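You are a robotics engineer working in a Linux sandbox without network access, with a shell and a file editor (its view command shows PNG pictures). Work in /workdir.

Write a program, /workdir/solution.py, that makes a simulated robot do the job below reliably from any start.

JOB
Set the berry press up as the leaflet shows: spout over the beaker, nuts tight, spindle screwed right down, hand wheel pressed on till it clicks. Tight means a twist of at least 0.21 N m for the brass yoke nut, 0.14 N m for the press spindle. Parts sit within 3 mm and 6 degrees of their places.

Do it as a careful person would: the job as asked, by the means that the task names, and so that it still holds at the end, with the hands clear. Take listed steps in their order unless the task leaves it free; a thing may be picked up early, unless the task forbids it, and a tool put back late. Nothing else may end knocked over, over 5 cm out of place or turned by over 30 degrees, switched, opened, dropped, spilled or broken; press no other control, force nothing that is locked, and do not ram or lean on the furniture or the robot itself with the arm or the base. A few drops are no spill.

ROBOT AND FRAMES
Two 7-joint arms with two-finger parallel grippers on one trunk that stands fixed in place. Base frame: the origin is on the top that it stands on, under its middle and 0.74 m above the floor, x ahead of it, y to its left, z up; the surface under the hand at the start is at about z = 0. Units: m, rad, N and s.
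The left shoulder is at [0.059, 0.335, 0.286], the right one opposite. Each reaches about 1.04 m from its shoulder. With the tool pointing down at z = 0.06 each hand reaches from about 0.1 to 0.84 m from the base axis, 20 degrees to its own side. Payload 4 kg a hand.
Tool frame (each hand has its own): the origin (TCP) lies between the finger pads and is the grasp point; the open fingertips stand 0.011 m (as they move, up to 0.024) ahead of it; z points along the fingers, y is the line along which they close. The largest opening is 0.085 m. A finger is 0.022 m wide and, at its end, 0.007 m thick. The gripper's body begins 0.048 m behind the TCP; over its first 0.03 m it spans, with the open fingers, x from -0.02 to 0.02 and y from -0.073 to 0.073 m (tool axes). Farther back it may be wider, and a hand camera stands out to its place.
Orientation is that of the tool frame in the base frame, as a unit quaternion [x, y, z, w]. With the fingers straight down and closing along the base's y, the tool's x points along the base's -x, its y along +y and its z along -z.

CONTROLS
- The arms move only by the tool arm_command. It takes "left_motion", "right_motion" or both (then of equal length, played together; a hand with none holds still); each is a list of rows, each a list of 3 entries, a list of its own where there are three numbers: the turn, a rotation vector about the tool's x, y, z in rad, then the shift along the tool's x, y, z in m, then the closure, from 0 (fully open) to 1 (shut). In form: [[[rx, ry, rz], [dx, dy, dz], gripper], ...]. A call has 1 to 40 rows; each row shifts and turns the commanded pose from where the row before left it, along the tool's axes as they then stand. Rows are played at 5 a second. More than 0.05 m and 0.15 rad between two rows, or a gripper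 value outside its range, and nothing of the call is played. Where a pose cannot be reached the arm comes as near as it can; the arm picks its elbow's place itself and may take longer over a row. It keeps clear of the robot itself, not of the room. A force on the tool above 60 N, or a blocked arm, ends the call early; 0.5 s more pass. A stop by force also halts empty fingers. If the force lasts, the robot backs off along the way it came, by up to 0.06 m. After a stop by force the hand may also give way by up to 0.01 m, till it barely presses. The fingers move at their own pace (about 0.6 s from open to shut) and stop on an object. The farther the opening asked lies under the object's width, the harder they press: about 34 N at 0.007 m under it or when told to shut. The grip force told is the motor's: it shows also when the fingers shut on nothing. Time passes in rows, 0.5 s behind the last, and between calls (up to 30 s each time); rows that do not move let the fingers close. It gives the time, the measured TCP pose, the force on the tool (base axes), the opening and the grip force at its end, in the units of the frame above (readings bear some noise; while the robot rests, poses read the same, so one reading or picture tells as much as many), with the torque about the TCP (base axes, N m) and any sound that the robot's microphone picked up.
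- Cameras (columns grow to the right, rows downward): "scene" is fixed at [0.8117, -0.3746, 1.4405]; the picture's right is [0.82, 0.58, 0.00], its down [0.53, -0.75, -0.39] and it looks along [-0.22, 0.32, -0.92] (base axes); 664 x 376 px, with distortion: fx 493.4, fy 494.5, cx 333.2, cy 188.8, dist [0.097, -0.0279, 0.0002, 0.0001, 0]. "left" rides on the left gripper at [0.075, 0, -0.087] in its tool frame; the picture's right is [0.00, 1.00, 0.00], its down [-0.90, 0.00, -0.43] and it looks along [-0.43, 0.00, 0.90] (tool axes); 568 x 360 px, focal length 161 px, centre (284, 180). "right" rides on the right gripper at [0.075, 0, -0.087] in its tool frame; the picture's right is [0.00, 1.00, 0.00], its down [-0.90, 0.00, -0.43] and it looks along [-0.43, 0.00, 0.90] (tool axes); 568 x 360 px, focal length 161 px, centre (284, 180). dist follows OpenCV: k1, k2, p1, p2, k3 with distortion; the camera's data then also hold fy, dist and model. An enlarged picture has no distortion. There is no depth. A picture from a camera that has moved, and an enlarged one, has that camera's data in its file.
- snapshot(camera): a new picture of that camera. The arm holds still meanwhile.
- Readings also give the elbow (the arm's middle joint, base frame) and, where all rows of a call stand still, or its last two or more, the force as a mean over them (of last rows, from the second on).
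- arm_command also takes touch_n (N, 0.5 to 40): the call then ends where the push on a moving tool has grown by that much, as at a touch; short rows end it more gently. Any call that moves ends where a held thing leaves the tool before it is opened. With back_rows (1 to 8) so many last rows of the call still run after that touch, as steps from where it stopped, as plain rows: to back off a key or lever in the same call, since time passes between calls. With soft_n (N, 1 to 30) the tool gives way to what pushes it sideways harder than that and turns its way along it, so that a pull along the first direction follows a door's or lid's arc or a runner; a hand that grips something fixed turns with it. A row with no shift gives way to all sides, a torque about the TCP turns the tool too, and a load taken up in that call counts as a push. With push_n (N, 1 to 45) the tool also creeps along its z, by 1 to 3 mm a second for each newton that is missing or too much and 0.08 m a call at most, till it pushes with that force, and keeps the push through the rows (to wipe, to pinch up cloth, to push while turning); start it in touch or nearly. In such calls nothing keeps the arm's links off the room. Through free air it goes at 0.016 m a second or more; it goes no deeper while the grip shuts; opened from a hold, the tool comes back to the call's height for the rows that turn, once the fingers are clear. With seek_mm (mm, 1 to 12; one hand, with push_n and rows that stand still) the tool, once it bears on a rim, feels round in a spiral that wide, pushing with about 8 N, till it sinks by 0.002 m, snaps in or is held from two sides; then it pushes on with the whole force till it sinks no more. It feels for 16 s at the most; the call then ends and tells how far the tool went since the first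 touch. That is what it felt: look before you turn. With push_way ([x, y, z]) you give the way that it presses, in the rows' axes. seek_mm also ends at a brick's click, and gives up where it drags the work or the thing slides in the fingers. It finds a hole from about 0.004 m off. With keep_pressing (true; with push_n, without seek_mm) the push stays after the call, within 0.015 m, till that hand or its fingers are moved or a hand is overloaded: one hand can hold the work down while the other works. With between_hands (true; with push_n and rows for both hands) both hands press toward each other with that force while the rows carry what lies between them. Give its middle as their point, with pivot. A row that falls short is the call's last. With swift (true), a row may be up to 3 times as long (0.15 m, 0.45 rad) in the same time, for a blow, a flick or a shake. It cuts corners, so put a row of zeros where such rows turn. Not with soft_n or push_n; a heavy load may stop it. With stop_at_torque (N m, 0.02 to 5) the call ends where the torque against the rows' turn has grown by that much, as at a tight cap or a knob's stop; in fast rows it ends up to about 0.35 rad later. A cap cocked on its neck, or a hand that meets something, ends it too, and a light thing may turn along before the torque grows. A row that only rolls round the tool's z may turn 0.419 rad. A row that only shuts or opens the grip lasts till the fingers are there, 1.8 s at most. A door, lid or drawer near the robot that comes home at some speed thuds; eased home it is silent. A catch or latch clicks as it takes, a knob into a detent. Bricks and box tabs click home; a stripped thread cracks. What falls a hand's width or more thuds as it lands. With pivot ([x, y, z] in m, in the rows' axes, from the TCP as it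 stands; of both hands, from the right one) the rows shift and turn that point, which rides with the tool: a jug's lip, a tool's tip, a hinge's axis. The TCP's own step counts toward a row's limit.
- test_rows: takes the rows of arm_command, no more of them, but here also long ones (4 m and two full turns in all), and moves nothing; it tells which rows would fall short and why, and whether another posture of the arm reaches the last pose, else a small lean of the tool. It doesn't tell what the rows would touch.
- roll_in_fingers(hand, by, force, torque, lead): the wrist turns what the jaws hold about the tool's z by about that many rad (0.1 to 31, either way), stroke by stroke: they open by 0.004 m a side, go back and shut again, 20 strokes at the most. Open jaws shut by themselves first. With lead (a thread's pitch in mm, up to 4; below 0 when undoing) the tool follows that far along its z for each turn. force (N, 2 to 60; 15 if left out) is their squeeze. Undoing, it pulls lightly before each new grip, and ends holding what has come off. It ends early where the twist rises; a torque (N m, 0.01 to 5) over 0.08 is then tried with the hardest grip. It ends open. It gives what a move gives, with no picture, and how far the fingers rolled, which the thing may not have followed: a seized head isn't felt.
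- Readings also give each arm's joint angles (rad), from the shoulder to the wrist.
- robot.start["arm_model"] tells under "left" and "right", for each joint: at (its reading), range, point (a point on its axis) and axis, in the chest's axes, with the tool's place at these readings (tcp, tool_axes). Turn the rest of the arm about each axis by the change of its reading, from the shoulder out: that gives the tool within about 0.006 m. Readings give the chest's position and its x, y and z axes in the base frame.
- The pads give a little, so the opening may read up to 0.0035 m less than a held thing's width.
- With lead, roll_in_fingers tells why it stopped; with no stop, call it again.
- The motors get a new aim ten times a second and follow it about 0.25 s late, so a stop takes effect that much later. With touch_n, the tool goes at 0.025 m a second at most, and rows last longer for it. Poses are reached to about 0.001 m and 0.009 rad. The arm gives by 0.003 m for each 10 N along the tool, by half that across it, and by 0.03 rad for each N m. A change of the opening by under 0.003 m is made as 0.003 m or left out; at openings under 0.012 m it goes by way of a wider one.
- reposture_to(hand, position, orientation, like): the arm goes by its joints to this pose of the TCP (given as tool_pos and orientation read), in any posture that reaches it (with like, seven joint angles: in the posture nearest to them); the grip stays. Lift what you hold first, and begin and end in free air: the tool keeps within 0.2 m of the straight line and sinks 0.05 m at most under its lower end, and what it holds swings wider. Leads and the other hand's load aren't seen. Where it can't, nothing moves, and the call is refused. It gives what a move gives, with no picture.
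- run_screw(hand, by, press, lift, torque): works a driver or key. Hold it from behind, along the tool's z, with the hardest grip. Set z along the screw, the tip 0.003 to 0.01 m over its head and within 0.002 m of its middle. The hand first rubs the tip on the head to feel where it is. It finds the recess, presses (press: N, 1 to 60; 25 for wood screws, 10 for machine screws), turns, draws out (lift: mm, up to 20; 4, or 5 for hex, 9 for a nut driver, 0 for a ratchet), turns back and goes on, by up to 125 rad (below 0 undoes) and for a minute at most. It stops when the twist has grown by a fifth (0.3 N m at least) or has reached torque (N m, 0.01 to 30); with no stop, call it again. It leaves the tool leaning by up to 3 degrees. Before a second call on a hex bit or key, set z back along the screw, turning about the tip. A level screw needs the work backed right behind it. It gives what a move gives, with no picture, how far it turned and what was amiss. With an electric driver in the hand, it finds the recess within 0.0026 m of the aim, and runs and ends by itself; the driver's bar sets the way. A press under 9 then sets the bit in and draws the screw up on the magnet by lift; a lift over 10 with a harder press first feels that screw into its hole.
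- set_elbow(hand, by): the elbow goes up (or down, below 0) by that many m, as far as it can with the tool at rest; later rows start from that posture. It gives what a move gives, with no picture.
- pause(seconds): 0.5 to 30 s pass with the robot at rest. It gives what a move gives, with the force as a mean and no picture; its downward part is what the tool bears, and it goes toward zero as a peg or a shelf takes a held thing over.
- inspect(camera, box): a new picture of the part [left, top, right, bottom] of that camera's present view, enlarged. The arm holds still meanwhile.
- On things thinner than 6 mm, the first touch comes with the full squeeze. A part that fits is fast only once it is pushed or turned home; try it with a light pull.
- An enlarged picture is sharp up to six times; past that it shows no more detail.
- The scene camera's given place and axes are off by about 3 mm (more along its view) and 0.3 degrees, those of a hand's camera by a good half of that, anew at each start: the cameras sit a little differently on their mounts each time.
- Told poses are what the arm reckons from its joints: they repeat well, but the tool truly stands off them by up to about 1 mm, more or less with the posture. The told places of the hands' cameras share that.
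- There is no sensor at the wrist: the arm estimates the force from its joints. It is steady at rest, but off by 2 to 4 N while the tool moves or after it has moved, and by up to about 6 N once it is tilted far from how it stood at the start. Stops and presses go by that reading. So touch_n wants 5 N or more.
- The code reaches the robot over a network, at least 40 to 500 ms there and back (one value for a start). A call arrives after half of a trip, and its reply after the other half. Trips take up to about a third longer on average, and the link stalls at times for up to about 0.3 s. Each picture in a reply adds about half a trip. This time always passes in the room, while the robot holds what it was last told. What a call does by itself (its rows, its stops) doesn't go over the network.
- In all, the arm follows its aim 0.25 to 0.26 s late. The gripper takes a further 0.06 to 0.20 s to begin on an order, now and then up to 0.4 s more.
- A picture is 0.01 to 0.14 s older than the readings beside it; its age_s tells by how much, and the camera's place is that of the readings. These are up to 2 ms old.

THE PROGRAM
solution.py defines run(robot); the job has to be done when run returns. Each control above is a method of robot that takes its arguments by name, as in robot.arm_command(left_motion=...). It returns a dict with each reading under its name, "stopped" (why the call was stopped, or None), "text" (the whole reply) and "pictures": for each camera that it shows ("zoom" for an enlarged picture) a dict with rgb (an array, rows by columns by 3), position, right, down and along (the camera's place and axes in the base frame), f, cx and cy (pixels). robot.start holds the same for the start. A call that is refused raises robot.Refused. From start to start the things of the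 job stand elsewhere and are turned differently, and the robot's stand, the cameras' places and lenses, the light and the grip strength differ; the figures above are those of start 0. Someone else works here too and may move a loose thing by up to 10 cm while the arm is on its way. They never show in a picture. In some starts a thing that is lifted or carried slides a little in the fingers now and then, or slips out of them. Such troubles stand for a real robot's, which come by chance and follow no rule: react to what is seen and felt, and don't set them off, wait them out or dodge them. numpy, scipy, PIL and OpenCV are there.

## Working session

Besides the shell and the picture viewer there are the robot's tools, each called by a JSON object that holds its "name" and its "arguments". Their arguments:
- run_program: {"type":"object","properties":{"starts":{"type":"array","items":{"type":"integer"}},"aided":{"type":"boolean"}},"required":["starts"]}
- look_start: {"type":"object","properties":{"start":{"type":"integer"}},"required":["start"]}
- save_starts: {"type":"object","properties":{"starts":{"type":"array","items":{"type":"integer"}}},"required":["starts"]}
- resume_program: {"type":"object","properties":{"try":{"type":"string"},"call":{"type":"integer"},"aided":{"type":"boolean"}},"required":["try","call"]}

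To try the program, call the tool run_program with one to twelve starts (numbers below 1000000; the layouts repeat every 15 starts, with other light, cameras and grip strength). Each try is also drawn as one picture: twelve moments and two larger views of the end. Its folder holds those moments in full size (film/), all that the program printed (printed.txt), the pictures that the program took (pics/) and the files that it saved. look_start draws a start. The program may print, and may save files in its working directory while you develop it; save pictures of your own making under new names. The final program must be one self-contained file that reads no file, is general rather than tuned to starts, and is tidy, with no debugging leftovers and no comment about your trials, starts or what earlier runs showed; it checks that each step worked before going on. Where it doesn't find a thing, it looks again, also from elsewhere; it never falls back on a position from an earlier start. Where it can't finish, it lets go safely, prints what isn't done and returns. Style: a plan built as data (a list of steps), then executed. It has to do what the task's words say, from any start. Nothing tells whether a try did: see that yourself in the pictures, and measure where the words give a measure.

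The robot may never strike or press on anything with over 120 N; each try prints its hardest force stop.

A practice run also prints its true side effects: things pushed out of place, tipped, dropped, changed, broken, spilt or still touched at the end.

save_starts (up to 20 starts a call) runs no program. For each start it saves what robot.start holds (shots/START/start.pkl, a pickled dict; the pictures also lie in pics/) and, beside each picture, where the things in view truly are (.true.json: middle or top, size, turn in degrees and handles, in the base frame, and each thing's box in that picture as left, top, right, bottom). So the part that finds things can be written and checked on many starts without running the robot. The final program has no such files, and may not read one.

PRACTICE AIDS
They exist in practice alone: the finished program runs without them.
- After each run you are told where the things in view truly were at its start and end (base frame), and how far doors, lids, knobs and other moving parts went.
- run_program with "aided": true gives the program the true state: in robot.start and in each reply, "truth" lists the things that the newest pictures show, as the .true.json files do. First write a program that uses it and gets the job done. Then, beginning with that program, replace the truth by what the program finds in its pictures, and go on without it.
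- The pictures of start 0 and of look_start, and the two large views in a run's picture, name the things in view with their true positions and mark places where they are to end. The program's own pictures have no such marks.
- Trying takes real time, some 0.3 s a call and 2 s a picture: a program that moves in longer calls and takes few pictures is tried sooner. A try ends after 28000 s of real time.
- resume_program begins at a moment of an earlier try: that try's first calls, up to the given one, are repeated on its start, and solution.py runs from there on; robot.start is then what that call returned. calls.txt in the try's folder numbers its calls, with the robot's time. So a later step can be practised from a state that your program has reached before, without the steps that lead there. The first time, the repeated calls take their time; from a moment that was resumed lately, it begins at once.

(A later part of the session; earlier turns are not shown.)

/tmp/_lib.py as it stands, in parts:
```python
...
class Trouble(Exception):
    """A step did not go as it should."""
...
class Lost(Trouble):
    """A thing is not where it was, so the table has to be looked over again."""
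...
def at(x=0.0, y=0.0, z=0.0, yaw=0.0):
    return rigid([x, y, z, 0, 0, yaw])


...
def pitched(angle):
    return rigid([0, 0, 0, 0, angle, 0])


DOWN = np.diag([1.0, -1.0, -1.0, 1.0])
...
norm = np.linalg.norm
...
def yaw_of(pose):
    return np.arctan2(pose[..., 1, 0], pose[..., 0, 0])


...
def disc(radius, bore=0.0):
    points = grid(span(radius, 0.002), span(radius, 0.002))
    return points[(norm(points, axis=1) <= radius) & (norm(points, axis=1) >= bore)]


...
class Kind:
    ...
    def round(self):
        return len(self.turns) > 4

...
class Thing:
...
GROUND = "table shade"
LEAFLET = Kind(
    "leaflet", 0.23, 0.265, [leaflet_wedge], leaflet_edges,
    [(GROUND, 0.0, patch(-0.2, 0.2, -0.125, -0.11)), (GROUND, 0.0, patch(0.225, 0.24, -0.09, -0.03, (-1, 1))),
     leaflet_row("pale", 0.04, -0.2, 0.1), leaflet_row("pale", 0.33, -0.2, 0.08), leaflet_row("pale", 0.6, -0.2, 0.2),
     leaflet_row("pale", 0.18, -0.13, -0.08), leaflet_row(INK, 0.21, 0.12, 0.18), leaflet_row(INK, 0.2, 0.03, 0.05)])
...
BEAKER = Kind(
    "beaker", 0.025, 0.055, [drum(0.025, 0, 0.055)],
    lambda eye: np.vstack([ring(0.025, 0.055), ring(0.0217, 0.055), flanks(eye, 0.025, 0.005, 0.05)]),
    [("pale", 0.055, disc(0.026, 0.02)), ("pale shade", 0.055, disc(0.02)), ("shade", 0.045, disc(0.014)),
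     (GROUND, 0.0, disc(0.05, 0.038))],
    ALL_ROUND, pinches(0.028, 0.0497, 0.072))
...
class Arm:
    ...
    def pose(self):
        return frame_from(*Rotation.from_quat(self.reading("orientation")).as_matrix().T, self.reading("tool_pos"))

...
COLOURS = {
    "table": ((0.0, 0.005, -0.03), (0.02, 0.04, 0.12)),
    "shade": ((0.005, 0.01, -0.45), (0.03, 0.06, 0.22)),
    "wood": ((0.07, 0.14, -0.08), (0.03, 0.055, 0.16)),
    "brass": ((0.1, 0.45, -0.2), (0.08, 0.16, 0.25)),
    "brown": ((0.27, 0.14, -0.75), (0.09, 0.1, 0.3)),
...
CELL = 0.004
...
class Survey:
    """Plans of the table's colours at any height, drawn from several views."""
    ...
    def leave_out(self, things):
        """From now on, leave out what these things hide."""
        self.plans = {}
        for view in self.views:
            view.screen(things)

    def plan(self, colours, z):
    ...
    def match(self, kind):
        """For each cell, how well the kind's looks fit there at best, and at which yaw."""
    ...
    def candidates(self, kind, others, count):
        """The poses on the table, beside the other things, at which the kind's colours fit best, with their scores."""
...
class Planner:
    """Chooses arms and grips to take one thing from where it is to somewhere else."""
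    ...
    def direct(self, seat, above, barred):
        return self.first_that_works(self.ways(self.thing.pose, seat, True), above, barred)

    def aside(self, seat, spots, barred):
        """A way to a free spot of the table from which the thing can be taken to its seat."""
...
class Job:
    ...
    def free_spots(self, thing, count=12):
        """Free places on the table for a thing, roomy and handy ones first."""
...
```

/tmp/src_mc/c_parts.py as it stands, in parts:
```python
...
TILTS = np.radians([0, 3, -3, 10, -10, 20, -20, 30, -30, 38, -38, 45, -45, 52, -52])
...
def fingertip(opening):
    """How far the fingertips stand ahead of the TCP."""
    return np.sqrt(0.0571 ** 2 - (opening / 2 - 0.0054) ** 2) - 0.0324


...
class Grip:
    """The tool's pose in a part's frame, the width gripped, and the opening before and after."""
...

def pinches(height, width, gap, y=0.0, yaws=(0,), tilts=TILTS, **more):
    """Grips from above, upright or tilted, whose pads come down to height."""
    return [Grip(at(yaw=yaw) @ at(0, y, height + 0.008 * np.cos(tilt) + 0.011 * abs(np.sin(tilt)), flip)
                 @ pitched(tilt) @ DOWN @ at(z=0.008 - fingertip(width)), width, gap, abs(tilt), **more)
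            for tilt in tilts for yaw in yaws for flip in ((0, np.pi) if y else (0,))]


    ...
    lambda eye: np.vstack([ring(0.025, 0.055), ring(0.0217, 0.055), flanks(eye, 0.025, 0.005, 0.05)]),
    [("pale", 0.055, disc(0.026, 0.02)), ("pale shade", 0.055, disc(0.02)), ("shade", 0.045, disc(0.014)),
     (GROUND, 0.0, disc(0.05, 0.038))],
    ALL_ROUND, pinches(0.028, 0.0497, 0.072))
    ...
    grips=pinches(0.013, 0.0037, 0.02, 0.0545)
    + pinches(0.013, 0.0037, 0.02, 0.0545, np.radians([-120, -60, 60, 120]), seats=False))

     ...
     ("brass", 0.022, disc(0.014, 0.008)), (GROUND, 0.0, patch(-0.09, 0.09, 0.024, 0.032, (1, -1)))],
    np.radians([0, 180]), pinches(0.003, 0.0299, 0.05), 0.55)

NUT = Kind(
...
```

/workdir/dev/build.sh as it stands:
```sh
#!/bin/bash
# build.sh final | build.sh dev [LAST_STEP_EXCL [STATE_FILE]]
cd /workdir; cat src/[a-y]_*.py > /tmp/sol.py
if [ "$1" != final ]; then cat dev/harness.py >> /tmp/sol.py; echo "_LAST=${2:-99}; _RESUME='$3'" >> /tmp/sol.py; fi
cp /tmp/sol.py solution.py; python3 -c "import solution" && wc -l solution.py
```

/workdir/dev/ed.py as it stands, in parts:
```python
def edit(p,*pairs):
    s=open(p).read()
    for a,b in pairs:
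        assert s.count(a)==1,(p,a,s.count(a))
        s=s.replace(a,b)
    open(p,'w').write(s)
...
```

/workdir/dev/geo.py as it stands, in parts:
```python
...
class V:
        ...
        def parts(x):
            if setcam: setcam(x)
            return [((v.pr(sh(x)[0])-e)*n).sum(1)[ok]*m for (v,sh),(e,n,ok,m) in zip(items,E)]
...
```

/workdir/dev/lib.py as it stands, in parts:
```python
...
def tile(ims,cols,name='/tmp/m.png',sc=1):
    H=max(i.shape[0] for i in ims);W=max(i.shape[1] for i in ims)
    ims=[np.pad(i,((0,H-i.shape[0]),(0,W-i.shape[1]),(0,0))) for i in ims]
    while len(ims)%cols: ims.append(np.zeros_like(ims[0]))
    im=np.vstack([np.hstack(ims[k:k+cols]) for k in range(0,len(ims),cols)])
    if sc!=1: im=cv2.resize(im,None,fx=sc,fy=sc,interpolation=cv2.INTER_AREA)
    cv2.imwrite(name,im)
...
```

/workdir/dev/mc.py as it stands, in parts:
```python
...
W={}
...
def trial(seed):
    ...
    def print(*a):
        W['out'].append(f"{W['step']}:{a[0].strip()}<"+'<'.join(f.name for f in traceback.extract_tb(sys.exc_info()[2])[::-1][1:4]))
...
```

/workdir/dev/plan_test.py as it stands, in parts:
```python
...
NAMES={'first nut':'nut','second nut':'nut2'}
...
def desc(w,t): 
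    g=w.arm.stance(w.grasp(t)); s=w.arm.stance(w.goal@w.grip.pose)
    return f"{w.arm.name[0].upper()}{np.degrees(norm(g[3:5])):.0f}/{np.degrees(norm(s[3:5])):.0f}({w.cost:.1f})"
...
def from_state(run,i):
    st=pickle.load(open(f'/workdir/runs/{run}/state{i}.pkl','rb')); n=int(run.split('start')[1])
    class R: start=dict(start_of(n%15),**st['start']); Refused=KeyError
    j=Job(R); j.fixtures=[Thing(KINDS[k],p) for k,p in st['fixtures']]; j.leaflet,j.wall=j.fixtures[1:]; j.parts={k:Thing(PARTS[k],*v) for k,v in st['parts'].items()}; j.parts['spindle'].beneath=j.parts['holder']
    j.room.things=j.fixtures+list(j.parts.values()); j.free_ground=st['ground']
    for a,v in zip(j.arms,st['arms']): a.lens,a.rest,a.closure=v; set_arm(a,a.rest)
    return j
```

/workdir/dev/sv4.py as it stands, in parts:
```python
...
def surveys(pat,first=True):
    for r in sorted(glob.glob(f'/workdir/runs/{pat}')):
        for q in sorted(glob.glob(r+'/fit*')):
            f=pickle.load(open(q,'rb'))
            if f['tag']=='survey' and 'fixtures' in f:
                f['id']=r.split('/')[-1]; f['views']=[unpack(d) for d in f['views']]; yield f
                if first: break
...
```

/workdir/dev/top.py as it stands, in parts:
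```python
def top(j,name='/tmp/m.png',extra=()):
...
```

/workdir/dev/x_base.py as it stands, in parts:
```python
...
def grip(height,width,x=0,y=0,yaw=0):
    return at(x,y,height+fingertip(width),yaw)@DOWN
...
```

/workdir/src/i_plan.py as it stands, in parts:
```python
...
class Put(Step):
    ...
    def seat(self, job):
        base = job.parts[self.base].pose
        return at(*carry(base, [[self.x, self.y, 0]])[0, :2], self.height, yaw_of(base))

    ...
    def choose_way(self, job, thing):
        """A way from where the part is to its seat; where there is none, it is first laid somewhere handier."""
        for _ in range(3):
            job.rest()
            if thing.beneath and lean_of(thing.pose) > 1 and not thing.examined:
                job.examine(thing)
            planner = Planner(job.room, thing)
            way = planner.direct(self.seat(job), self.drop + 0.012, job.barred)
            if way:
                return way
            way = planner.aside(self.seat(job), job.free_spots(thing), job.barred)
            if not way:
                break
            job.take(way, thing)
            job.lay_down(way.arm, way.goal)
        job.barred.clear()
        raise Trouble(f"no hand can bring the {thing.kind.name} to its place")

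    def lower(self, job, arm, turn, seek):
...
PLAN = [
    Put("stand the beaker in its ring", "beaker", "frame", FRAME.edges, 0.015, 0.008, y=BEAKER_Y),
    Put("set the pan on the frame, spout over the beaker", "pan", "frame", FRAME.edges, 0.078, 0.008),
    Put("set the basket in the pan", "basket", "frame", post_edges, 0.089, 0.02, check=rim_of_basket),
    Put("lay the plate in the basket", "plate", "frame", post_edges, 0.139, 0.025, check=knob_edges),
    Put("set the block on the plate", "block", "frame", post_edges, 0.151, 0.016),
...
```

```bash
cd /workdir && cat > /tmp/t.py <<'E'
exec(open('/workdir/dev/sv4.py').read())
S=[]
for pat in ('029_*','028_*'):
  for f in surveys(pat):
    n=int(f['id'].split('start')[1]); T=truth_of(n%15); c=np.array(T['beaker']['centre'][:2])
    s=Survey(f['views']); s.leave_out([Thing(LEAFLET,f['fixtures'][-2])])
    sc,_=s.match(BEAKER); d=norm(s.cells-c,axis=2); i=np.unravel_index((sc*(d<.01)).argmax(),sc.shape); vals=[]
    for col,z,pts in BEAKER.looks:
        p=s.plan(col,z); k=np.round(pts/CELL).astype(int)+i; vals.append(p[k[:,0],k[:,1]].mean())
    o=np.unravel_index((sc*(d>.03)).argmax(),sc.shape)
    print(f['id'],np.round(vals,2),sc[i].round(2),'other',sc[o].round(2),s.cells[o].round(2), 'rank',sum(1 for p,x in s.candidates(BEAKER,[],40) if x>sc[i]))
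    if n==81:
        ims=[cv2.resize((s.plan(col,.056)[i[0]-20:i[0]+20,i[1]-20:i[1]+20]*255).astype(np.uint8),(240,240),interpolation=0)[...,None].repeat(3,2) for col in COLOURS]; tile(ims,4)
E
python3 /tmp/t.py
```

```text
029_start73 [0.71 0.74 0.5  0.83] 0.69 other 0.64 [0.78 0.4 ] rank 0
029_start74 [0.52 0.7  0.58 0.84] 0.65 other 0.57 [ 0.12 -0.27] rank 0
029_start81 [0.7  0.66 0.36 0.86] 0.61 other 0.7 [0.14 0.4 ] rank 13
029_start88 [0.58 0.78 0.57 0.83] 0.68 other 0.58 [0.79 0.4 ] rank 0
029_start89 [0.58 0.69 0.52 0.88] 0.66 other 0.66 [ 0.1  -0.38] rank 1
029_start90 [0.66 0.78 0.65 0.87] 0.74 other 0.64 [0.84 0.4 ] rank 0
029_start91 [0.64 0.78 0.61 0.79] 0.71 other 0.62 [0.13 0.28] rank 0
029_start92 [0.58 0.73 0.64 0.84] 0.69 other 0.59 [ 0.12 -0.4 ] rank 0
029_start93 [0.66 0.7  0.54 0.79] 0.67 other 0.62 [ 0.18 -0.4 ] rank 0
029_start95 [0.65 0.77 0.53 0.82] 0.69 other 0.66 [0.72 0.4 ] rank 0
029_start96 [0.6  0.76 0.51 0.86] 0.67 other 0.62 [0.17 0.4 ] rank 0
029_start97 [0.57 0.79 0.68 0.86] 0.72 other 0.63 [0.12 0.26] rank 0
028_start70 [0.57 0.81 0.72 0.87] 0.73 other 0.63 [0.12 0.26] rank 0
028_start71 [0.53 0.81 0.59 0.79] 0.67 other 0.64 [ 0.14 -0.39] rank 0
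028_start72 [0.69 0.77 0.56 0.84] 0.71 other 0.56 [0.47 0.33] rank 0
028_start73 [0.7  0.74 0.5  0.83] 0.68 other 0.64 [0.79 0.4 ] rank 0
028_start75 [0.71 0.81 0.6  0.85] 0.74 other 0.67 [0.14 0.38] rank 0
028_start76 [0.68 0.79 0.5  0.77] 0.68 other 0.69 [0.14 0.38] rank 2
028_start77 [0.56 0.69 0.62 0.86] 0.68 other 0.68 [ 0.16 -0.39] rank 0
028_start78 [0.59 0.67 0.61 0.82] 0.67 other 0.6 [ 0.11 -0.4 ] rank 0
028_start79 [0.69 0.75 0.51 0.86] 0.69 other 0.59 [0.74 0.21] rank 0
028_start80 [0.68 0.71 0.42 0.85] 0.64 other 0.71 [0.72 0.4 ] rank 5
028_start82 [0.65 0.71 0.47 0.89] 0.67 other 0.7 [0.17 0.39] rank 5
```

```bash
cd /workdir && cat > /tmp/t.py <<'E'
exec(open('/workdir/dev/sv4.py').read())
ALT=[BEAKER.looks,
 [("pale", 0.055, disc(0.026, 0.02)), ("shade black", 0.055, disc(0.019)), ("shade black", 0.045, disc(0.012)), (GROUND, 0.0, disc(0.05, 0.038))],
 [("pale", 0.055, disc(0.0255, 0.021)), ("shade black", 0.055, disc(0.018, .012)), ("shade black", 0.055, disc(0.012)), (GROUND, 0.0, disc(0.05, 0.038))],
 [("pale", 0.055, disc(0.0255, 0.021)), ("shade black", 0.055, disc(0.017)), (GROUND, 0.055, disc(0.04, 0.031))],
 [("pale", 0.055, disc(0.0255, 0.021)), ("shade black", 0.055, disc(0.017)), (GROUND, 0.055, disc(0.04, 0.031)), (GROUND, 0.0, disc(0.05, 0.038))],
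]
for pat in ('029_*','028_*','025_*'):
  for f in surveys(pat):
    n=int(f['id'].split('start')[1]); T=truth_of(n%15); c=np.array(T['beaker']['centre'][:2])
    s=Survey(f['views']); s.leave_out([Thing(LEAFLET,f['fixtures'][-2])]); out=[]
    for a in ALT:
        BEAKER.looks=a
        sc,_=s.match(BEAKER); d=norm(s.cells-c,axis=2); i=np.unravel_index((sc*(d<.01)).argmax(),sc.shape)
        o=np.unravel_index((sc*(d>.03)).argmax(),sc.shape); out.append(f'{sc[i]:.2f}/{sc[o]:.2f}')
    print(f['id'],*out,s.cells[o].round(2))
E
python3 /tmp/t.py
```

```text
029_start73 0.69/0.64 0.81/0.62 0.83/0.63 0.85/0.48 0.84/0.56 [ 0.13 -0.29]
029_start74 0.65/0.57 0.72/0.58 0.75/0.60 0.73/0.45 0.76/0.49 [ 0.14 -0.28]
029_start81 0.61/0.70 0.78/0.65 0.82/0.65 0.84/0.51 0.84/0.56 [ 0.13 -0.29]
029_start88 0.68/0.58 0.75/0.59 0.78/0.59 0.78/0.45 0.79/0.50 [ 0.09 -0.29]
029_start89 0.66/0.66 0.76/0.61 0.78/0.62 0.78/0.48 0.81/0.54 [ 0.14 -0.3 ]
029_start90 0.74/0.64 0.81/0.61 0.83/0.63 0.82/0.47 0.83/0.55 [ 0.13 -0.29]
029_start91 0.71/0.62 0.78/0.62 0.80/0.63 0.80/0.47 0.79/0.55 [ 0.13 -0.29]
029_start92 0.69/0.59 0.75/0.59 0.78/0.60 0.77/0.46 0.79/0.52 [ 0.14 -0.3 ]
029_start93 0.67/0.62 0.73/0.61 0.77/0.61 0.78/0.46 0.79/0.52 [ 0.14 -0.26]
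029_start95 0.69/0.66 0.78/0.61 0.79/0.62 0.81/0.48 0.81/0.55 [ 0.13 -0.29]
029_start96 0.67/0.62 0.78/0.62 0.81/0.63 0.81/0.45 0.82/0.52 [0.08 0.24]
029_start97 0.72/0.63 0.77/0.58 0.79/0.59 0.77/0.49 0.80/0.53 [ 0.12 -0.29]
028_start70 0.73/0.63 0.79/0.60 0.80/0.62 0.78/0.45 0.81/0.53 [ 0.13 -0.29]
028_start71 0.67/0.64 0.73/0.61 0.76/0.61 0.77/0.48 0.77/0.54 [ 0.14 -0.3 ]
028_start72 0.71/0.56 0.80/0.53 0.82/0.54 0.82/0.48 0.82/0.51 [0.1  0.07]
028_start73 0.68/0.64 0.80/0.62 0.82/0.62 0.83/0.48 0.83/0.56 [ 0.13 -0.29]
028_start75 0.74/0.67 0.80/0.60 0.82/0.61 0.83/0.47 0.83/0.53 [ 0.13 -0.29]
028_start76 0.68/0.69 0.75/0.60 0.76/0.60 0.78/0.47 0.78/0.53 [0.17 0.37]
028_start77 0.68/0.68 0.76/0.59 0.78/0.60 0.77/0.45 0.79/0.52 [ 0.14 -0.3 ]
028_start78 0.67/0.60 0.73/0.60 0.74/0.62 0.74/0.46 0.76/0.51 [ 0.13 -0.26]
028_start79 0.69/0.59 0.79/0.52 0.81/0.52 0.83/0.43 0.84/0.48 [ 0.04 -0.31]
028_start80 0.64/0.71 0.79/0.62 0.80/0.62 0.82/0.51 0.83/0.57 [0.14 0.3 ]
028_start82 0.67/0.70 0.79/0.64 0.80/0.63 0.81/0.50 0.83/0.56 [ 0.13 -0.29]
025_start58 0.68/0.65 0.78/0.62 0.81/0.62 0.80/0.46 0.82/0.54 [ 0.13 -0.29]
025_start59 0.63/0.54 0.69/0.55 0.72/0.56 0.74/0.44 0.74/0.48 [-0.01  0.35]
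025_start60 0.73/0.71 0.80/0.63 0.81/0.63 0.83/0.49 0.84/0.56 [ 0.13 -0.29]
025_start61 0.73/0.60 0.80/0.61 0.82/0.62 0.82/0.47 0.81/0.54 [ 0.13 -0.29]
025_start62 0.70/0.57 0.76/0.59 0.77/0.60 0.76/0.46 0.79/0.51 [ 0.13 -0.3 ]
025_start63 0.67/0.63 0.73/0.55 0.77/0.54 0.77/0.46 0.78/0.52 [0.12 0.29]
025_start65 0.71/0.69 0.80/0.61 0.80/0.62 0.82/0.49 0.83/0.56 [ 0.13 -0.29]
025_start66 0.71/0.63 0.79/0.60 0.81/0.61 0.80/0.46 0.81/0.53 [ 0.13 -0.29]
025_start67 0.70/0.70 0.81/0.64 0.82/0.64 0.81/0.49 0.83/0.55 [0.82 0.38]
025_start68 0.72/0.60 0.76/0.61 0.79/0.61 0.78/0.48 0.80/0.53 [ 0.14 -0.3 ]
025_start69 0.62/0.60 0.75/0.55 0.77/0.55 0.80/0.47 0.82/0.51 [0.28 0.22]
```

```bash
cd /workdir && cat dev/ed.py dev/plan_test.py dev/mc.py dev/top.py; grep -A3 "take yoke" runs/029_start9[0-3]/log.txt | cut -c1-220 | head -5; grep -h -B0 -A6 "take yoke" runs/029_*/log.txt | grep held; grep -h -B0 -A6 "take nut" runs/029_*/log.txt | grep held | head -8
```

```text
def edit(p,*pairs):
    s=open(p).read()
    for a,b in pairs:
        assert s.count(a)==1,(p,a,s.count(a))
        s=s.replace(a,b)
    open(p,'w').write(s)
def cut(p,a,b,new):
    s=open(p).read(); i=s.index(a); j=s.index(b,i) if b else len(s); open(p,'w').write(s[:i]+new+s[j:])
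exec(open('/workdir/dev/lib.py').read())
import time
NAMES={'first nut':'nut','second nut':'nut2'}
def set_arm(a,stance):
    P=tool_pose(stance); q=np.array([-a.bearing(P),.2,0,1.6,0,1.35,-a.side*a.twist(stance)])
    P0=a.chain.place(q)[0]; q=a.chain.track(q,tool_pose(between([a.stance(P0),stance,stance])))[0][-1]
    a.readings.update({a.name+'_tool_pos':P[:3,3],a.name+'_orientation':Rotation.from_matrix(P[:3,:3]).as_quat(),a.name+'_joint angles':q})
def set_q(a,q):
    P,pts,_=a.chain.place(q)
    a.readings.update({a.name+'_tool_pos':P[:3,3],a.name+'_orientation':Rotation.from_matrix(P[:3,:3]).as_quat(),a.name+'_joint angles':q,a.name+'_elbow':pts[3]})
def _follow(a,stances,*_,**k):
    t=a.chain.track(a.angles,tool_pose(between([a.present(),*stances])));  set_q(a,t[0][-1]); LOG.append(('move',a.name,abs(t[1][:,1]).max()))
def _rep(a,q):
    if norm(q-a.angles)<.05: return
    P=a.pose; e=a.chain.place(a.angles)[1][3]; dev=max(norm(a.chain.place(a.angles+s*(q-a.angles))[0][:3,3]-P[:3,3]) for s in (.25,.5,.75)); set_q(a,q); LOG.append(('tuck',a.name,e,a.reading('elbow'),round(dev*1000,1)))
LOG=[]; Arm.follow=_follow; Arm.reposture=_rep; Arm.can_follow=lambda a,s:True
def mock(n,rng=None):
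    class R: start=start_of(n); Refused=KeyError
    j=Job(R); T=truth_of(n%15); L=tpose(T,'leaflet')
    wy=round(yaw_of(L)/(np.pi/4))*np.pi/4; wall=at(yaw=wy)@at(y={0:.428,4:.428,2:.783,1:.584}[abs(round(wy/np.pi*4))])
    j.leaflet.pose,j.wall.pose=L,wall; j.room.things=list(j.fixtures)
    fr=tpose(T,'frame'); j.room.things=j.fixtures+[Thing(UNSEEN_FRAME,fr)]
    for a in j.arms: j.room.choose_rest(a,fr)
    j.rest()
    for a in j.arms:
        for x,y in SURVEY_SPOTS:
            spot=np.array([x,a.side*y,0.]); st=j.room.viewpoints(a,spot,.42)
            if st and min(t.distance(spot) for t in j.fixtures)>.03:
                try: j.room.travel(a,st[0][1])
                except NoRoute: print(n,'no view',a.name,x,y)
        j.rest(a)
    j.room.things=list(j.fixtures)
    for k,K in PARTS.items():
        P=tpose(T,NAMES.get(k,k))
        if K is SPINDLE:
            t=T['spindle']; P=at(*t['centre'],np.radians(t['yaw']+90))@pitched(np.radians(min(t['tilt'],180-t['tilt'])))@at(z=-.048)@at(yaw=np.pi)
        j.parts[k]=Thing(K,P)
    j.room.things+=list(j.parts.values())
    g=grid(np.arange(0.2, 0.8, 0.03), span(0.54, 0.03), [0]); d=carry(inverse(wall),g)[:,1]; j.free_ground=g[(d<-.08)&(d>-.7)]
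    return j
def desc(w,t): 
    g=w.arm.stance(w.grasp(t)); s=w.arm.stance(w.goal@w.grip.pose)
    return f"{w.arm.name[0].upper()}{np.degrees(norm(g[3:5])):.0f}/{np.degrees(norm(s[3:5])):.0f}({w.cost:.1f})"
def test(j,tag):
    t0=time.time(); out=f'{tag:>2} '
    for st in PLAN:
        t=j.parts[st.part]
        if not isinstance(st,Put): continue
        out+=st.part[:3]+':'
        for _ in range(3):
            p=Planner(j.room,t); w=p.direct(st.seat(j),st.drop+.012,[])
            if w: out+=desc(w,t)+' '; break
            w=p.aside(st.seat(j),j.free_spots(t),[])
            if not w: out+='FAIL!!! '; break
            out+=desc(w,t)+'>'; t.pose=w.goal
        t.pose=st.seat(j); t.fitted=True
        if t.kind is SPINDLE: t.pose=raised(t.pose,-.012)
    print(out,f'{time.time()-t0:.0f}s',flush=True)
    if os.environ.get('V'): print(*LOG,sep='\n')
    LOG.clear()
if sys.argv[0].endswith('plan_test.py'):
    for n in map(int,sys.argv[1:]): test(mock(n),n)
def from_state(run,i):
    st=pickle.load(open(f'/workdir/runs/{run}/state{i}.pkl','rb')); n=int(run.split('start')[1])
    class R: start=dict(start_of(n%15),**st['start']); Refused=KeyError
    j=Job(R); j.fixtures=[Thing(KINDS[k],p) for k,p in st['fixtures']]; j.leaflet,j.wall=j.fixtures[1:]; j.parts={k:Thing(PARTS[k],*v) for k,v in st['parts'].items()}; j.parts['spindle'].beneath=j.parts['holder']
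    j.room.things=j.fixtures+list(j.parts.values()); j.free_ground=st['ground']
    for a,v in zip(j.arms,st['arms']): a.lens,a.rest,a.closure=v; set_arm(a,a.rest)
    return j
# mc.py SEED.. : the whole plan on mock arms, with perfect sight, displaced parts and a noisy wall; reports troubles and least true gaps
exec(open('/workdir/dev/plan_test.py').read())
import traceback
W={}
def note(a,P,t):
    TT=W['fix']; g=[W['j'].room.clearance(placed(P,hand_balls(a.opening)),TT).min(),W['j'].room.clearance(link_balls(a.shoulder,*t[1:]),TT).min()]
    if min(g)<.012: W['out'].append(f"near{W['step']}:{g[0]:.3f}/{g[1]:.3f}@{sys._getframe(2).f_code.co_name}")
def fol(a,stances,*_,short=.005,**k):
    P=tool_pose(between([a.present(),*stances])); t=a.chain.track(a.angles,P)
    if t is None: raise Trouble(f'the {a.name} arm fell short {a.angles.round(2)} {a.present().round(2)} {stances[-1].round(2)}')
    set_q(a,t[0][-1]); note(a,P,t)
    if a.load: a.load.pose=a.pose@a.held
def fingers(a,o,wait=True):
    a.closure=1-o/FULL_OPENING; a.readings[a.name+'_opening']=a.grip.width if (o==0 and a.grip) else o
def sink(a,d,*_,**k): a.glide(raised(a.pose,.003-d)); return True
def roll(a,turn):
    P=np.array([a.pose@at(yaw=t) for t in np.linspace(0,turn,16)]); t=a.chain.track(a.angles,P)
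    if t is None: raise Trouble(f'roll limit {a.name} {a.angles} {a.present()}')
    set_q(a,t[0][-1]); note(a,P,t)
def call(a,c,**k):
    if c=='roll_in_fingers':
        roll(a,k['by']); W['k']=W.get('k',0)+1; return {'stopped':'torque' if W['k']%2==0 else None,'fingers rolled':30}
    return W['start']
Arm.follow=fol; Arm.set_fingers=fingers; Arm.sink=sink; Arm.call=call; Arm.look=lambda a,*_:None; Arm.bear_down=lambda a,*_,**k:{'text':'snap'}
locate=lambda *a:None; measure_load=lambda *a:True; fit_standing=fit_seated=lambda v,t,*a,**k:(t.pose,1.)
Survey=lambda v:None; Job.find_parts=lambda s,v:None
def displace(j,t,rng,far):
    for _ in range(200):
        d=rng.uniform(-far,far,2)
        if norm(d)>far: continue
        c=t.pose[:3,3]; P=at(*d)@at(*c,rng.uniform(-.5,.5) if far<.11 else rng.uniform(-3.1,3.1))@at(*-c)@t.pose
        if t.kind is SPINDLE: P=resting((at(*carry(P,[[0,0,.048]])[0,:2],0,np.arctan2(P[1,2],P[0,2])))[None],t.beneath)[0]
        b=placed(P,t.kind.balls); others=[o for o in j.room.things if o is not t and not(t.kind is FRAME and o.fitted)]
        if min((o.distance(b[:,:3])-b[:,3]).min() for o in others)>.004 and norm(j.free_ground[:,:2]-P[:2,3],axis=1).min()<.1 and P[0,3]<.93: 
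            S=P@inverse(t.pose)
            for o in ([o for o in j.parts.values() if o.fitted] if t.kind is FRAME else [t]): o.pose=S@o.pose
            return
def trial(seed):
    rng=np.random.default_rng(seed); n=seed%15; t0=time.time(); W.update(rng=rng,out=[],step='s',start=start_of(n))
    T=truth_of(n); L=tpose(T,'leaflet'); wy=round(yaw_of(L)/(np.pi/4))*np.pi/4
    wall=at(yaw=wy)@at(y={0:.445,4:.445,2:.80,1:.60,3:.60}[abs(round(wy/np.pi*4))]); W['fix']=[Thing(LEAFLET,L),Thing(WALL,wall)]
    class R: start=W['start']; Refused=KeyError
    j=W['j']=Job(R); j.leaflet.pose=L; j.wall.pose=wall@at(y=-rng.uniform(0,.028),yaw=rng.uniform(-.015,.015))
    fr=tpose(T,'frame'); j.room.things=j.fixtures+[Thing(UNSEEN_FRAME,fr)]
    g=grid(np.arange(0.2, 0.8, 0.03), span(0.54, 0.03), [0]); d=carry(inverse(wall),g)[:,1]; j.free_ground=g[(d<-.08)&(d>-.7)]
    global print
    _p=print
    def print(*a):
        W['out'].append(f"{W['step']}:{a[0].strip()}<"+'<'.join(f.name for f in traceback.extract_tb(sys.exc_info()[2])[::-1][1:4]))
    try:
        for a in j.arms: j.room.choose_rest(a,fr)
        j.rest(); j.survey([])
        for k,K in PARTS.items():
            P=tpose(T,NAMES.get(k,k))
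            if K is SPINDLE:
                t=T['spindle']; P=at(*t['centre'],np.radians(t['yaw']+90))@pitched(np.radians(min(t['tilt'],180-t['tilt'])))@at(z=-.048)@at(yaw=np.pi)
            j.parts[k].pose=P
        j.parts['frame'].fitted=True; j.room.things=j.fixtures+list(j.parts.values())
        for i,st in enumerate(PLAN):
            W['step']=i
            if isinstance(st,Put):
                r=rng.uniform(); t=j.parts[st.part]
                if r<.4: displace(j,t,rng,.1 if r<.3 else .3)
                if r>.97: j.free_hands(); displace(j,j.parts['frame'],rng,.1)
                if r<.06: j.free_hands(); j.search_table(t)
            carry_out(st,j)
        j.free_hands()
    except Trouble as e: print('FAILED '+str(e))
    print=_p; out=[]
    for o in W['out']:
        if o not in out: out.append(o)
    print(seed,n,f'{time.time()-t0:.0f}s',*out,flush=True)
if sys.argv[0].endswith('mc.py'):
    for s in map(int,sys.argv[1:]): trial(s)
def top(j,name='/tmp/m.png',extra=()):
    xs=np.arange(1.1,-.1,-.002); ys=np.arange(.7,-.7,-.002); X,Y=np.meshgrid(xs,ys,indexing='ij'); im=np.full(X.shape+(3,),235,np.uint8)
    for z,c in ((.005,170),(.03,120),(.12,60),(.22,0)):
        for t in j.room.things: im[t.distance(np.dstack([X,Y,X*0+z]))<0]=(c,c,255) if t.kind.name in extra else c
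    for p in j.free_ground: cv2.circle(im,(int((.7-p[1])/.002),int((1.1-p[0])/.002)),1,(0,160,0),-1)
    for a in j.arms:
        pts=np.vstack([a.chain.place(a.angles)[1][[1,3,5]],a.pose[:3,3]]); cv2.polylines(im,[np.int32(np.c_[(.7-pts[:,1])/.002,(1.1-pts[:,0])/.002])],False,(255,0,0),2)
    cv2.imwrite(name,im)
runs/029_start90/log.txt:[176  284.2] take yoke right cost 0.29 grasp [ 0.2018  0.2511  0.0274 -0.      0.0524  0.0809] goal [ 0.5194  0.017   0.2274 -0.      0.0524 -0.0227]
runs/029_start90/log.txt-[180  294.8]   fit34 locate yoke s=0.93 moved [-0.6  1.   1. ] 0.2deg err [0.4 1.  1. ] yaw -0.6 tilt 0.0/0
runs/029_start90/log.txt-[182  297.0]   fit35 locate yoke s=0.87 moved [ 0.2 -0.   0.2] 0.1deg err [0.6 1.  1.1] yaw -0.5 tilt 0.0/0
runs/029_start90/log.txt-[188  308.2]   held 0.0300 F [-0.1  0.4 -3.5]
--
[180  299.2]   held 0.0300 F [-0.8 -1.1 -1.1]
[255  443.8]   held 0.0301 F [ 2.9 -0.6 -2.8]
[206  325.6]   held 0.0300 F [ 0.2 -2.1 -3.1]
[188  308.2]   held 0.0300 F [-0.1  0.4 -3.5]
[183  347.7]   held 0.0299 F [-0.4  0.5 -3.3]
[183  328.1]   held 0.0300 F [ 0.2 -0.3 -3.7]
[274  483.7]   held 0.0300 F [-0.1 -0.4 -3.7]
[182  297.0]   held 0.0299 F [-0.1  1.  -3.6]
[180  320.5]   held 0.0300 F [ 0.4  2.5 -0.6]
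[233  375.1]   held 0.0300 F [-0.2 -1.4 -3.6]
[211  366.0]   held 0.0300 F [ 1.8  0.  -1.5]
[283  491.0]   held 0.0301 F [ 2.  -0.1 -1.6]
[327  750.3]   held 0.0291 F [-0.1  0.7 -2.5]
[232  367.0]   held 0.0300 F [ 0.8 -0.9 -0.9]
[275  619.6]   held 0.0293 F [1.  0.3 0.7]
[217  360.1]   held 0.0291 F [ 0.9  0.2 -1.8]
[262  605.0]   held 0.0296 F [ 0.9 -1.   0.6]
[211  398.9]   held 0.0296 F [-0.7  0.2 -0.6]
```

```bash
cd /workdir && cat > /tmp/e.py <<'E'
exec(open('/workdir/dev/ed.py').read())
edit('src/c_parts.py',
('''    [("pale", 0.055, disc(0.026, 0.02)), ("pale shade", 0.055, disc(0.02)), ("shade", 0.045, disc(0.014)),
     (GROUND, 0.0, disc(0.05, 0.038))],''','''    [("pale", 0.055, disc(0.0255, 0.021)), ("shade black", 0.055, disc(0.017)), (GROUND, 0.055, disc(0.04, 0.031))],'''),
('def pinches(height, width, gap, y=0.0, yaws=(0,), tilts=TILTS, **more):','def pinches(height, width, gap, y=0.0, xs=(0,), yaws=(0,), tilts=TILTS, **more):'),
('''    return [Grip(at(yaw=yaw) @ at(0, y, height + 0.008 * np.cos(tilt) + 0.011 * abs(np.sin(tilt)), flip)
                 @ pitched(tilt) @ DOWN @ at(z=0.008 - fingertip(width)), width, gap, abs(tilt), **more)
            for tilt in tilts for yaw in yaws for flip in ((0, np.pi) if y else (0,))]''',
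'''    return [Grip(at(yaw=yaw) @ at(x, y, height + 0.008 * np.cos(tilt) + 0.011 * abs(np.sin(tilt)), flip)
                 @ pitched(tilt) @ DOWN @ at(z=0.008 - fingertip(width)), width, gap, abs(tilt) + 15 * abs(x), **more)
            for tilt in tilts for x in xs for yaw in yaws for flip in ((0, np.pi) if y else (0,))]'''),
('pinches(0.013, 0.0037, 0.02, 0.0545, np.radians([-120, -60, 60, 120]), seats=False))','pinches(0.013, 0.0037, 0.02, 0.0545, yaws=np.radians([-120, -60, 60, 120]), seats=False))'),
('''    np.radians([0, 180]), pinches(0.003, 0.0299, 0.05), 0.55)''','''    np.radians([0, 180]),
    pinches(0.003, 0.0299, 0.05) + pinches(0.003, 0.0299, 0.05, xs=(-0.06, -0.035, 0.035, 0.06), seats=False), 0.55)'''))
edit('src/i_plan.py',
('''        job.barred.clear()
        raise Trouble(f"no hand can bring''','''        job.barred.clear()
        thing.missed_at.append(thing.pose[:3, 3])
        raise Lost(f"no hand can bring'''))
E
python3 /tmp/e.py; cat > /tmp/t.py <<'E'
exec(open('/workdir/dev/plan_test.py').read()); exec(open('/workdir/dev/top.py').read())
j=from_state('029_start88',5); t=j.parts['yoke']; t.pose=at(.217,.312,0,np.radians(-94)); st=PLAN[5]
t0=time.time(); p=Planner(j.room,t); w=p.direct(st.seat(j),st.drop+.012,[]); print(w)
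w=p.aside(st.seat(j),j.free_spots(t),[]); print(w and (desc(w,t),w.grip.pose[:3,3],w.goal[:2,3]),time.time()-t0)
top(j,extra=('yoke',))
E
python3 /tmp/t.py; (python3 dev/sv4.py '029_*' '028_*' > /tmp/sv4.txt &  python3 dev/mc.py 28 33 65 56 44 59 17 47 14 > /tmp/mc.txt; wait); cat /tmp/sv4.txt /tmp/mc.txt
```

```text
None
('R10/10(1.6)', array([-0.0628,  0.    ,  0.0284]), array([ 0.53, -0.21])) 3.0016472339630127
029_start73 pan x1.35 good (0.84, 0.73) bad 0.76 0.65 at [ 0.19 -0.12];
029_start74 pan x1.27 good (0.81, 0.7) bad 0.74 0.66 at [ 0.88 -0.  ];
029_start81 pan x1.35 good (0.85, 0.75) bad 0.77 0.67 at [ 0.22 -0.12]; spindle x2.44 good (0.85, 0.59) bad 0.71 0.28 at [0.06 0.28];
029_start88 pan x1.37 good (0.83, 0.73) bad 0.74 0.66 at [ 0.18 -0.12]; spindle x1.89 good (0.69, 0.7) bad 0.64 0.37 at [0.37 0.21];
029_start89 pan x1.38 good (0.86, 0.73) bad 0.75 0.68 at [ 0.88 -0.  ]; spindle x2.25 good (0.71, 0.74) bad 0.69 0.26 at [ 0.06 -0.28];
029_start90 pan x1.25 good (0.78, 0.79) bad 0.76 0.65 at [0.22 0.03]; spindle x2.24 good (0.82, 0.64) bad 0.65 0.41 at [0.1  0.33];
029_start91 pan x1.33 good (0.84, 0.74) bad 0.75 0.69 at [ 0.19 -0.13]; spindle x1.97 good (0.73, 0.63) bad 0.68 0.31 at [0.06 0.28];
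029_start92 pan x1.24 good (0.77, 0.69) bad 0.72 0.63 at [ 0.86 -0.09];
029_start93 pan x1.33 good (0.82, 0.71) bad 0.74 0.65 at [0.94 0.01];
029_start95 pan x1.17 good (0.77, 0.74) bad 0.74 0.66 at [0.22 0.02]; spindle x2.42 good (0.78, 0.6) bad 0.67 0.28 at [0.05 0.29];
029_start96 pan x1.31 good (0.85, 0.75) bad 0.76 0.69 at [ 0.22 -0.12]; spindle x2.14 good (0.78, 0.57) bad 0.69 0.28 at [0.05 0.28];
029_start97 pan x1.38 good (0.83, 0.69) bad 0.74 0.63 at [ 0.14 -0.05]; spindle x2.19 good (0.7, 0.71) bad 0.67 0.28 at [0.06 0.28];
028_start70 pan x1.44 good (0.86, 0.73) bad 0.76 0.64 at [ 0.21 -0.02];
028_start71 pan x1.42 good (0.87, 0.73) bad 0.75 0.69 at [0.87 0.01]; spindle x2.35 good (0.79, 0.58) bad 0.70 0.24 at [ 0.05 -0.28];
028_start72 pan x1.46 good (0.82, 0.77) bad 0.74 0.63 at [0.12 0.13];
028_start73 pan x1.36 good (0.84, 0.75) bad 0.76 0.66 at [ 0.19 -0.12];
028_start75 pan x1.04 good (0.76, 0.73) bad 0.76 0.70 at [0.22 0.03]; spindle x2.12 good (0.81, 0.66) bad 0.65 0.45 at [0.09 0.33];
028_start76 pan x1.37 good (0.86, 0.75) bad 0.75 0.70 at [ 0.19 -0.13]; spindle x2.16 good (0.78, 0.67) bad 0.71 0.31 at [0.05 0.28];
028_start77 pan x1.15 good (0.76, 0.7) bad 0.73 0.66 at [ 0.86 -0.09];
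028_start78 pan x1.17 good (0.79, 0.71) bad 0.74 0.70 at [0.94 0.  ];
028_start79 pan x1.36 good (0.86, 0.7) bad 0.76 0.66 at [0.37 0.27];
028_start80 pan x1.18 good (0.82, 0.75) bad 0.78 0.70 at [0.22 0.02];
028_start82 pan x1.30 good (0.83, 0.7) bad 0.75 0.66 at [ 0.14 -0.06]; spindle x2.10 good (0.76, 0.69) bad 0.71 0.29 at [0.06 0.28];
28 13 91s 5:no hand can bring the yoke to its place<do<carry_out 5:FAILED 8 attempts failed<trial
33 3 30s near5:0.008/0.050@glide
65 5 68s 5:no hand can bring the yoke to its place<do<carry_out 5:FAILED 8 attempts failed<trial
56 11 47s 6:no hand can bring the nut to its place<do<carry_out 6:FAILED 8 attempts failed<trial
44 14 8s
59 14 22s
17 2 43s nears:0.050/0.004@travel near10:0.007/0.050@glide
47 2 19s nears:0.050/0.002@travel near10:0.007/0.050@glide
14 14 36s
```

```bash
cd /workdir && cat > /tmp/t.py <<'E'
exec(open('/workdir/dev/mc.py').read()); exec(open('/workdir/dev/top.py').read())
ATTEMPTS=1; ims=[]
for s,k in ((28,'yoke'),(65,'yoke'),(56,'first nut')):
    trial(s); j=W['j']; t=j.parts[k]; T=truth_of(s%15); print(t.pose[:2,3],np.degrees(yaw_of(t.pose)),T[NAMES.get(k,k)]['centre'],T[NAMES.get(k,k)]['yaw']); top(j,extra=(t.kind.name,)); ims.append(cv2.imread('/tmp/m.png'))
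tile(ims,3,sc=.8)
E
python3 /tmp/t.py
```

```text
28 13 24s 5:no hand can bring the yoke to its place<do<carry_out 5:FAILED 1 attempts failed<trial
[0.1012 0.2047] -116.38523240532292 [0.184, 0.237, 0.011] -96.0
65 5 10s 5:no hand can bring the yoke to its place<do<carry_out 5:FAILED 1 attempts failed<trial
[0.1035 0.153 ] 80.87268419910423 [0.275, 0.151, 0.011] -3.0
56 11 17s 6:no hand can bring the nut to its place<do<carry_out 6:FAILED 1 attempts failed<trial
[0.728 0.087] 65.0 [0.728, 0.087, 0.009] 65.0
```

View /tmp/m.png

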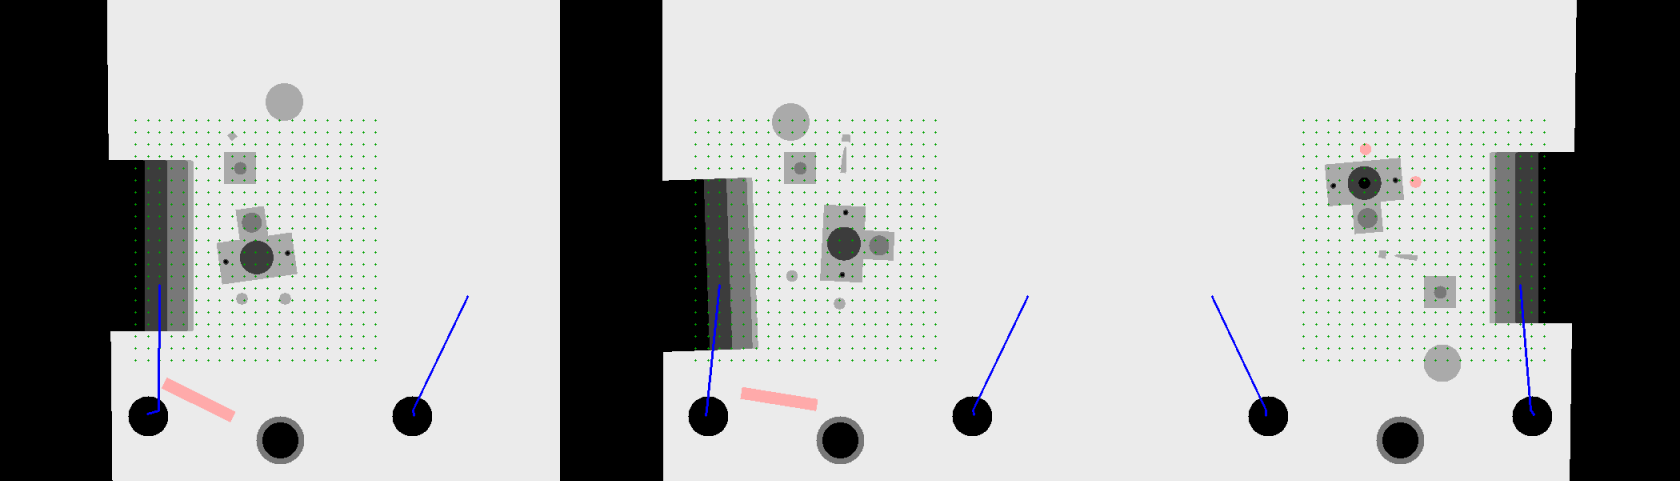

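```bash
cd /workdir
dev/build.sh dev
```

```text
2196 solution.py
```

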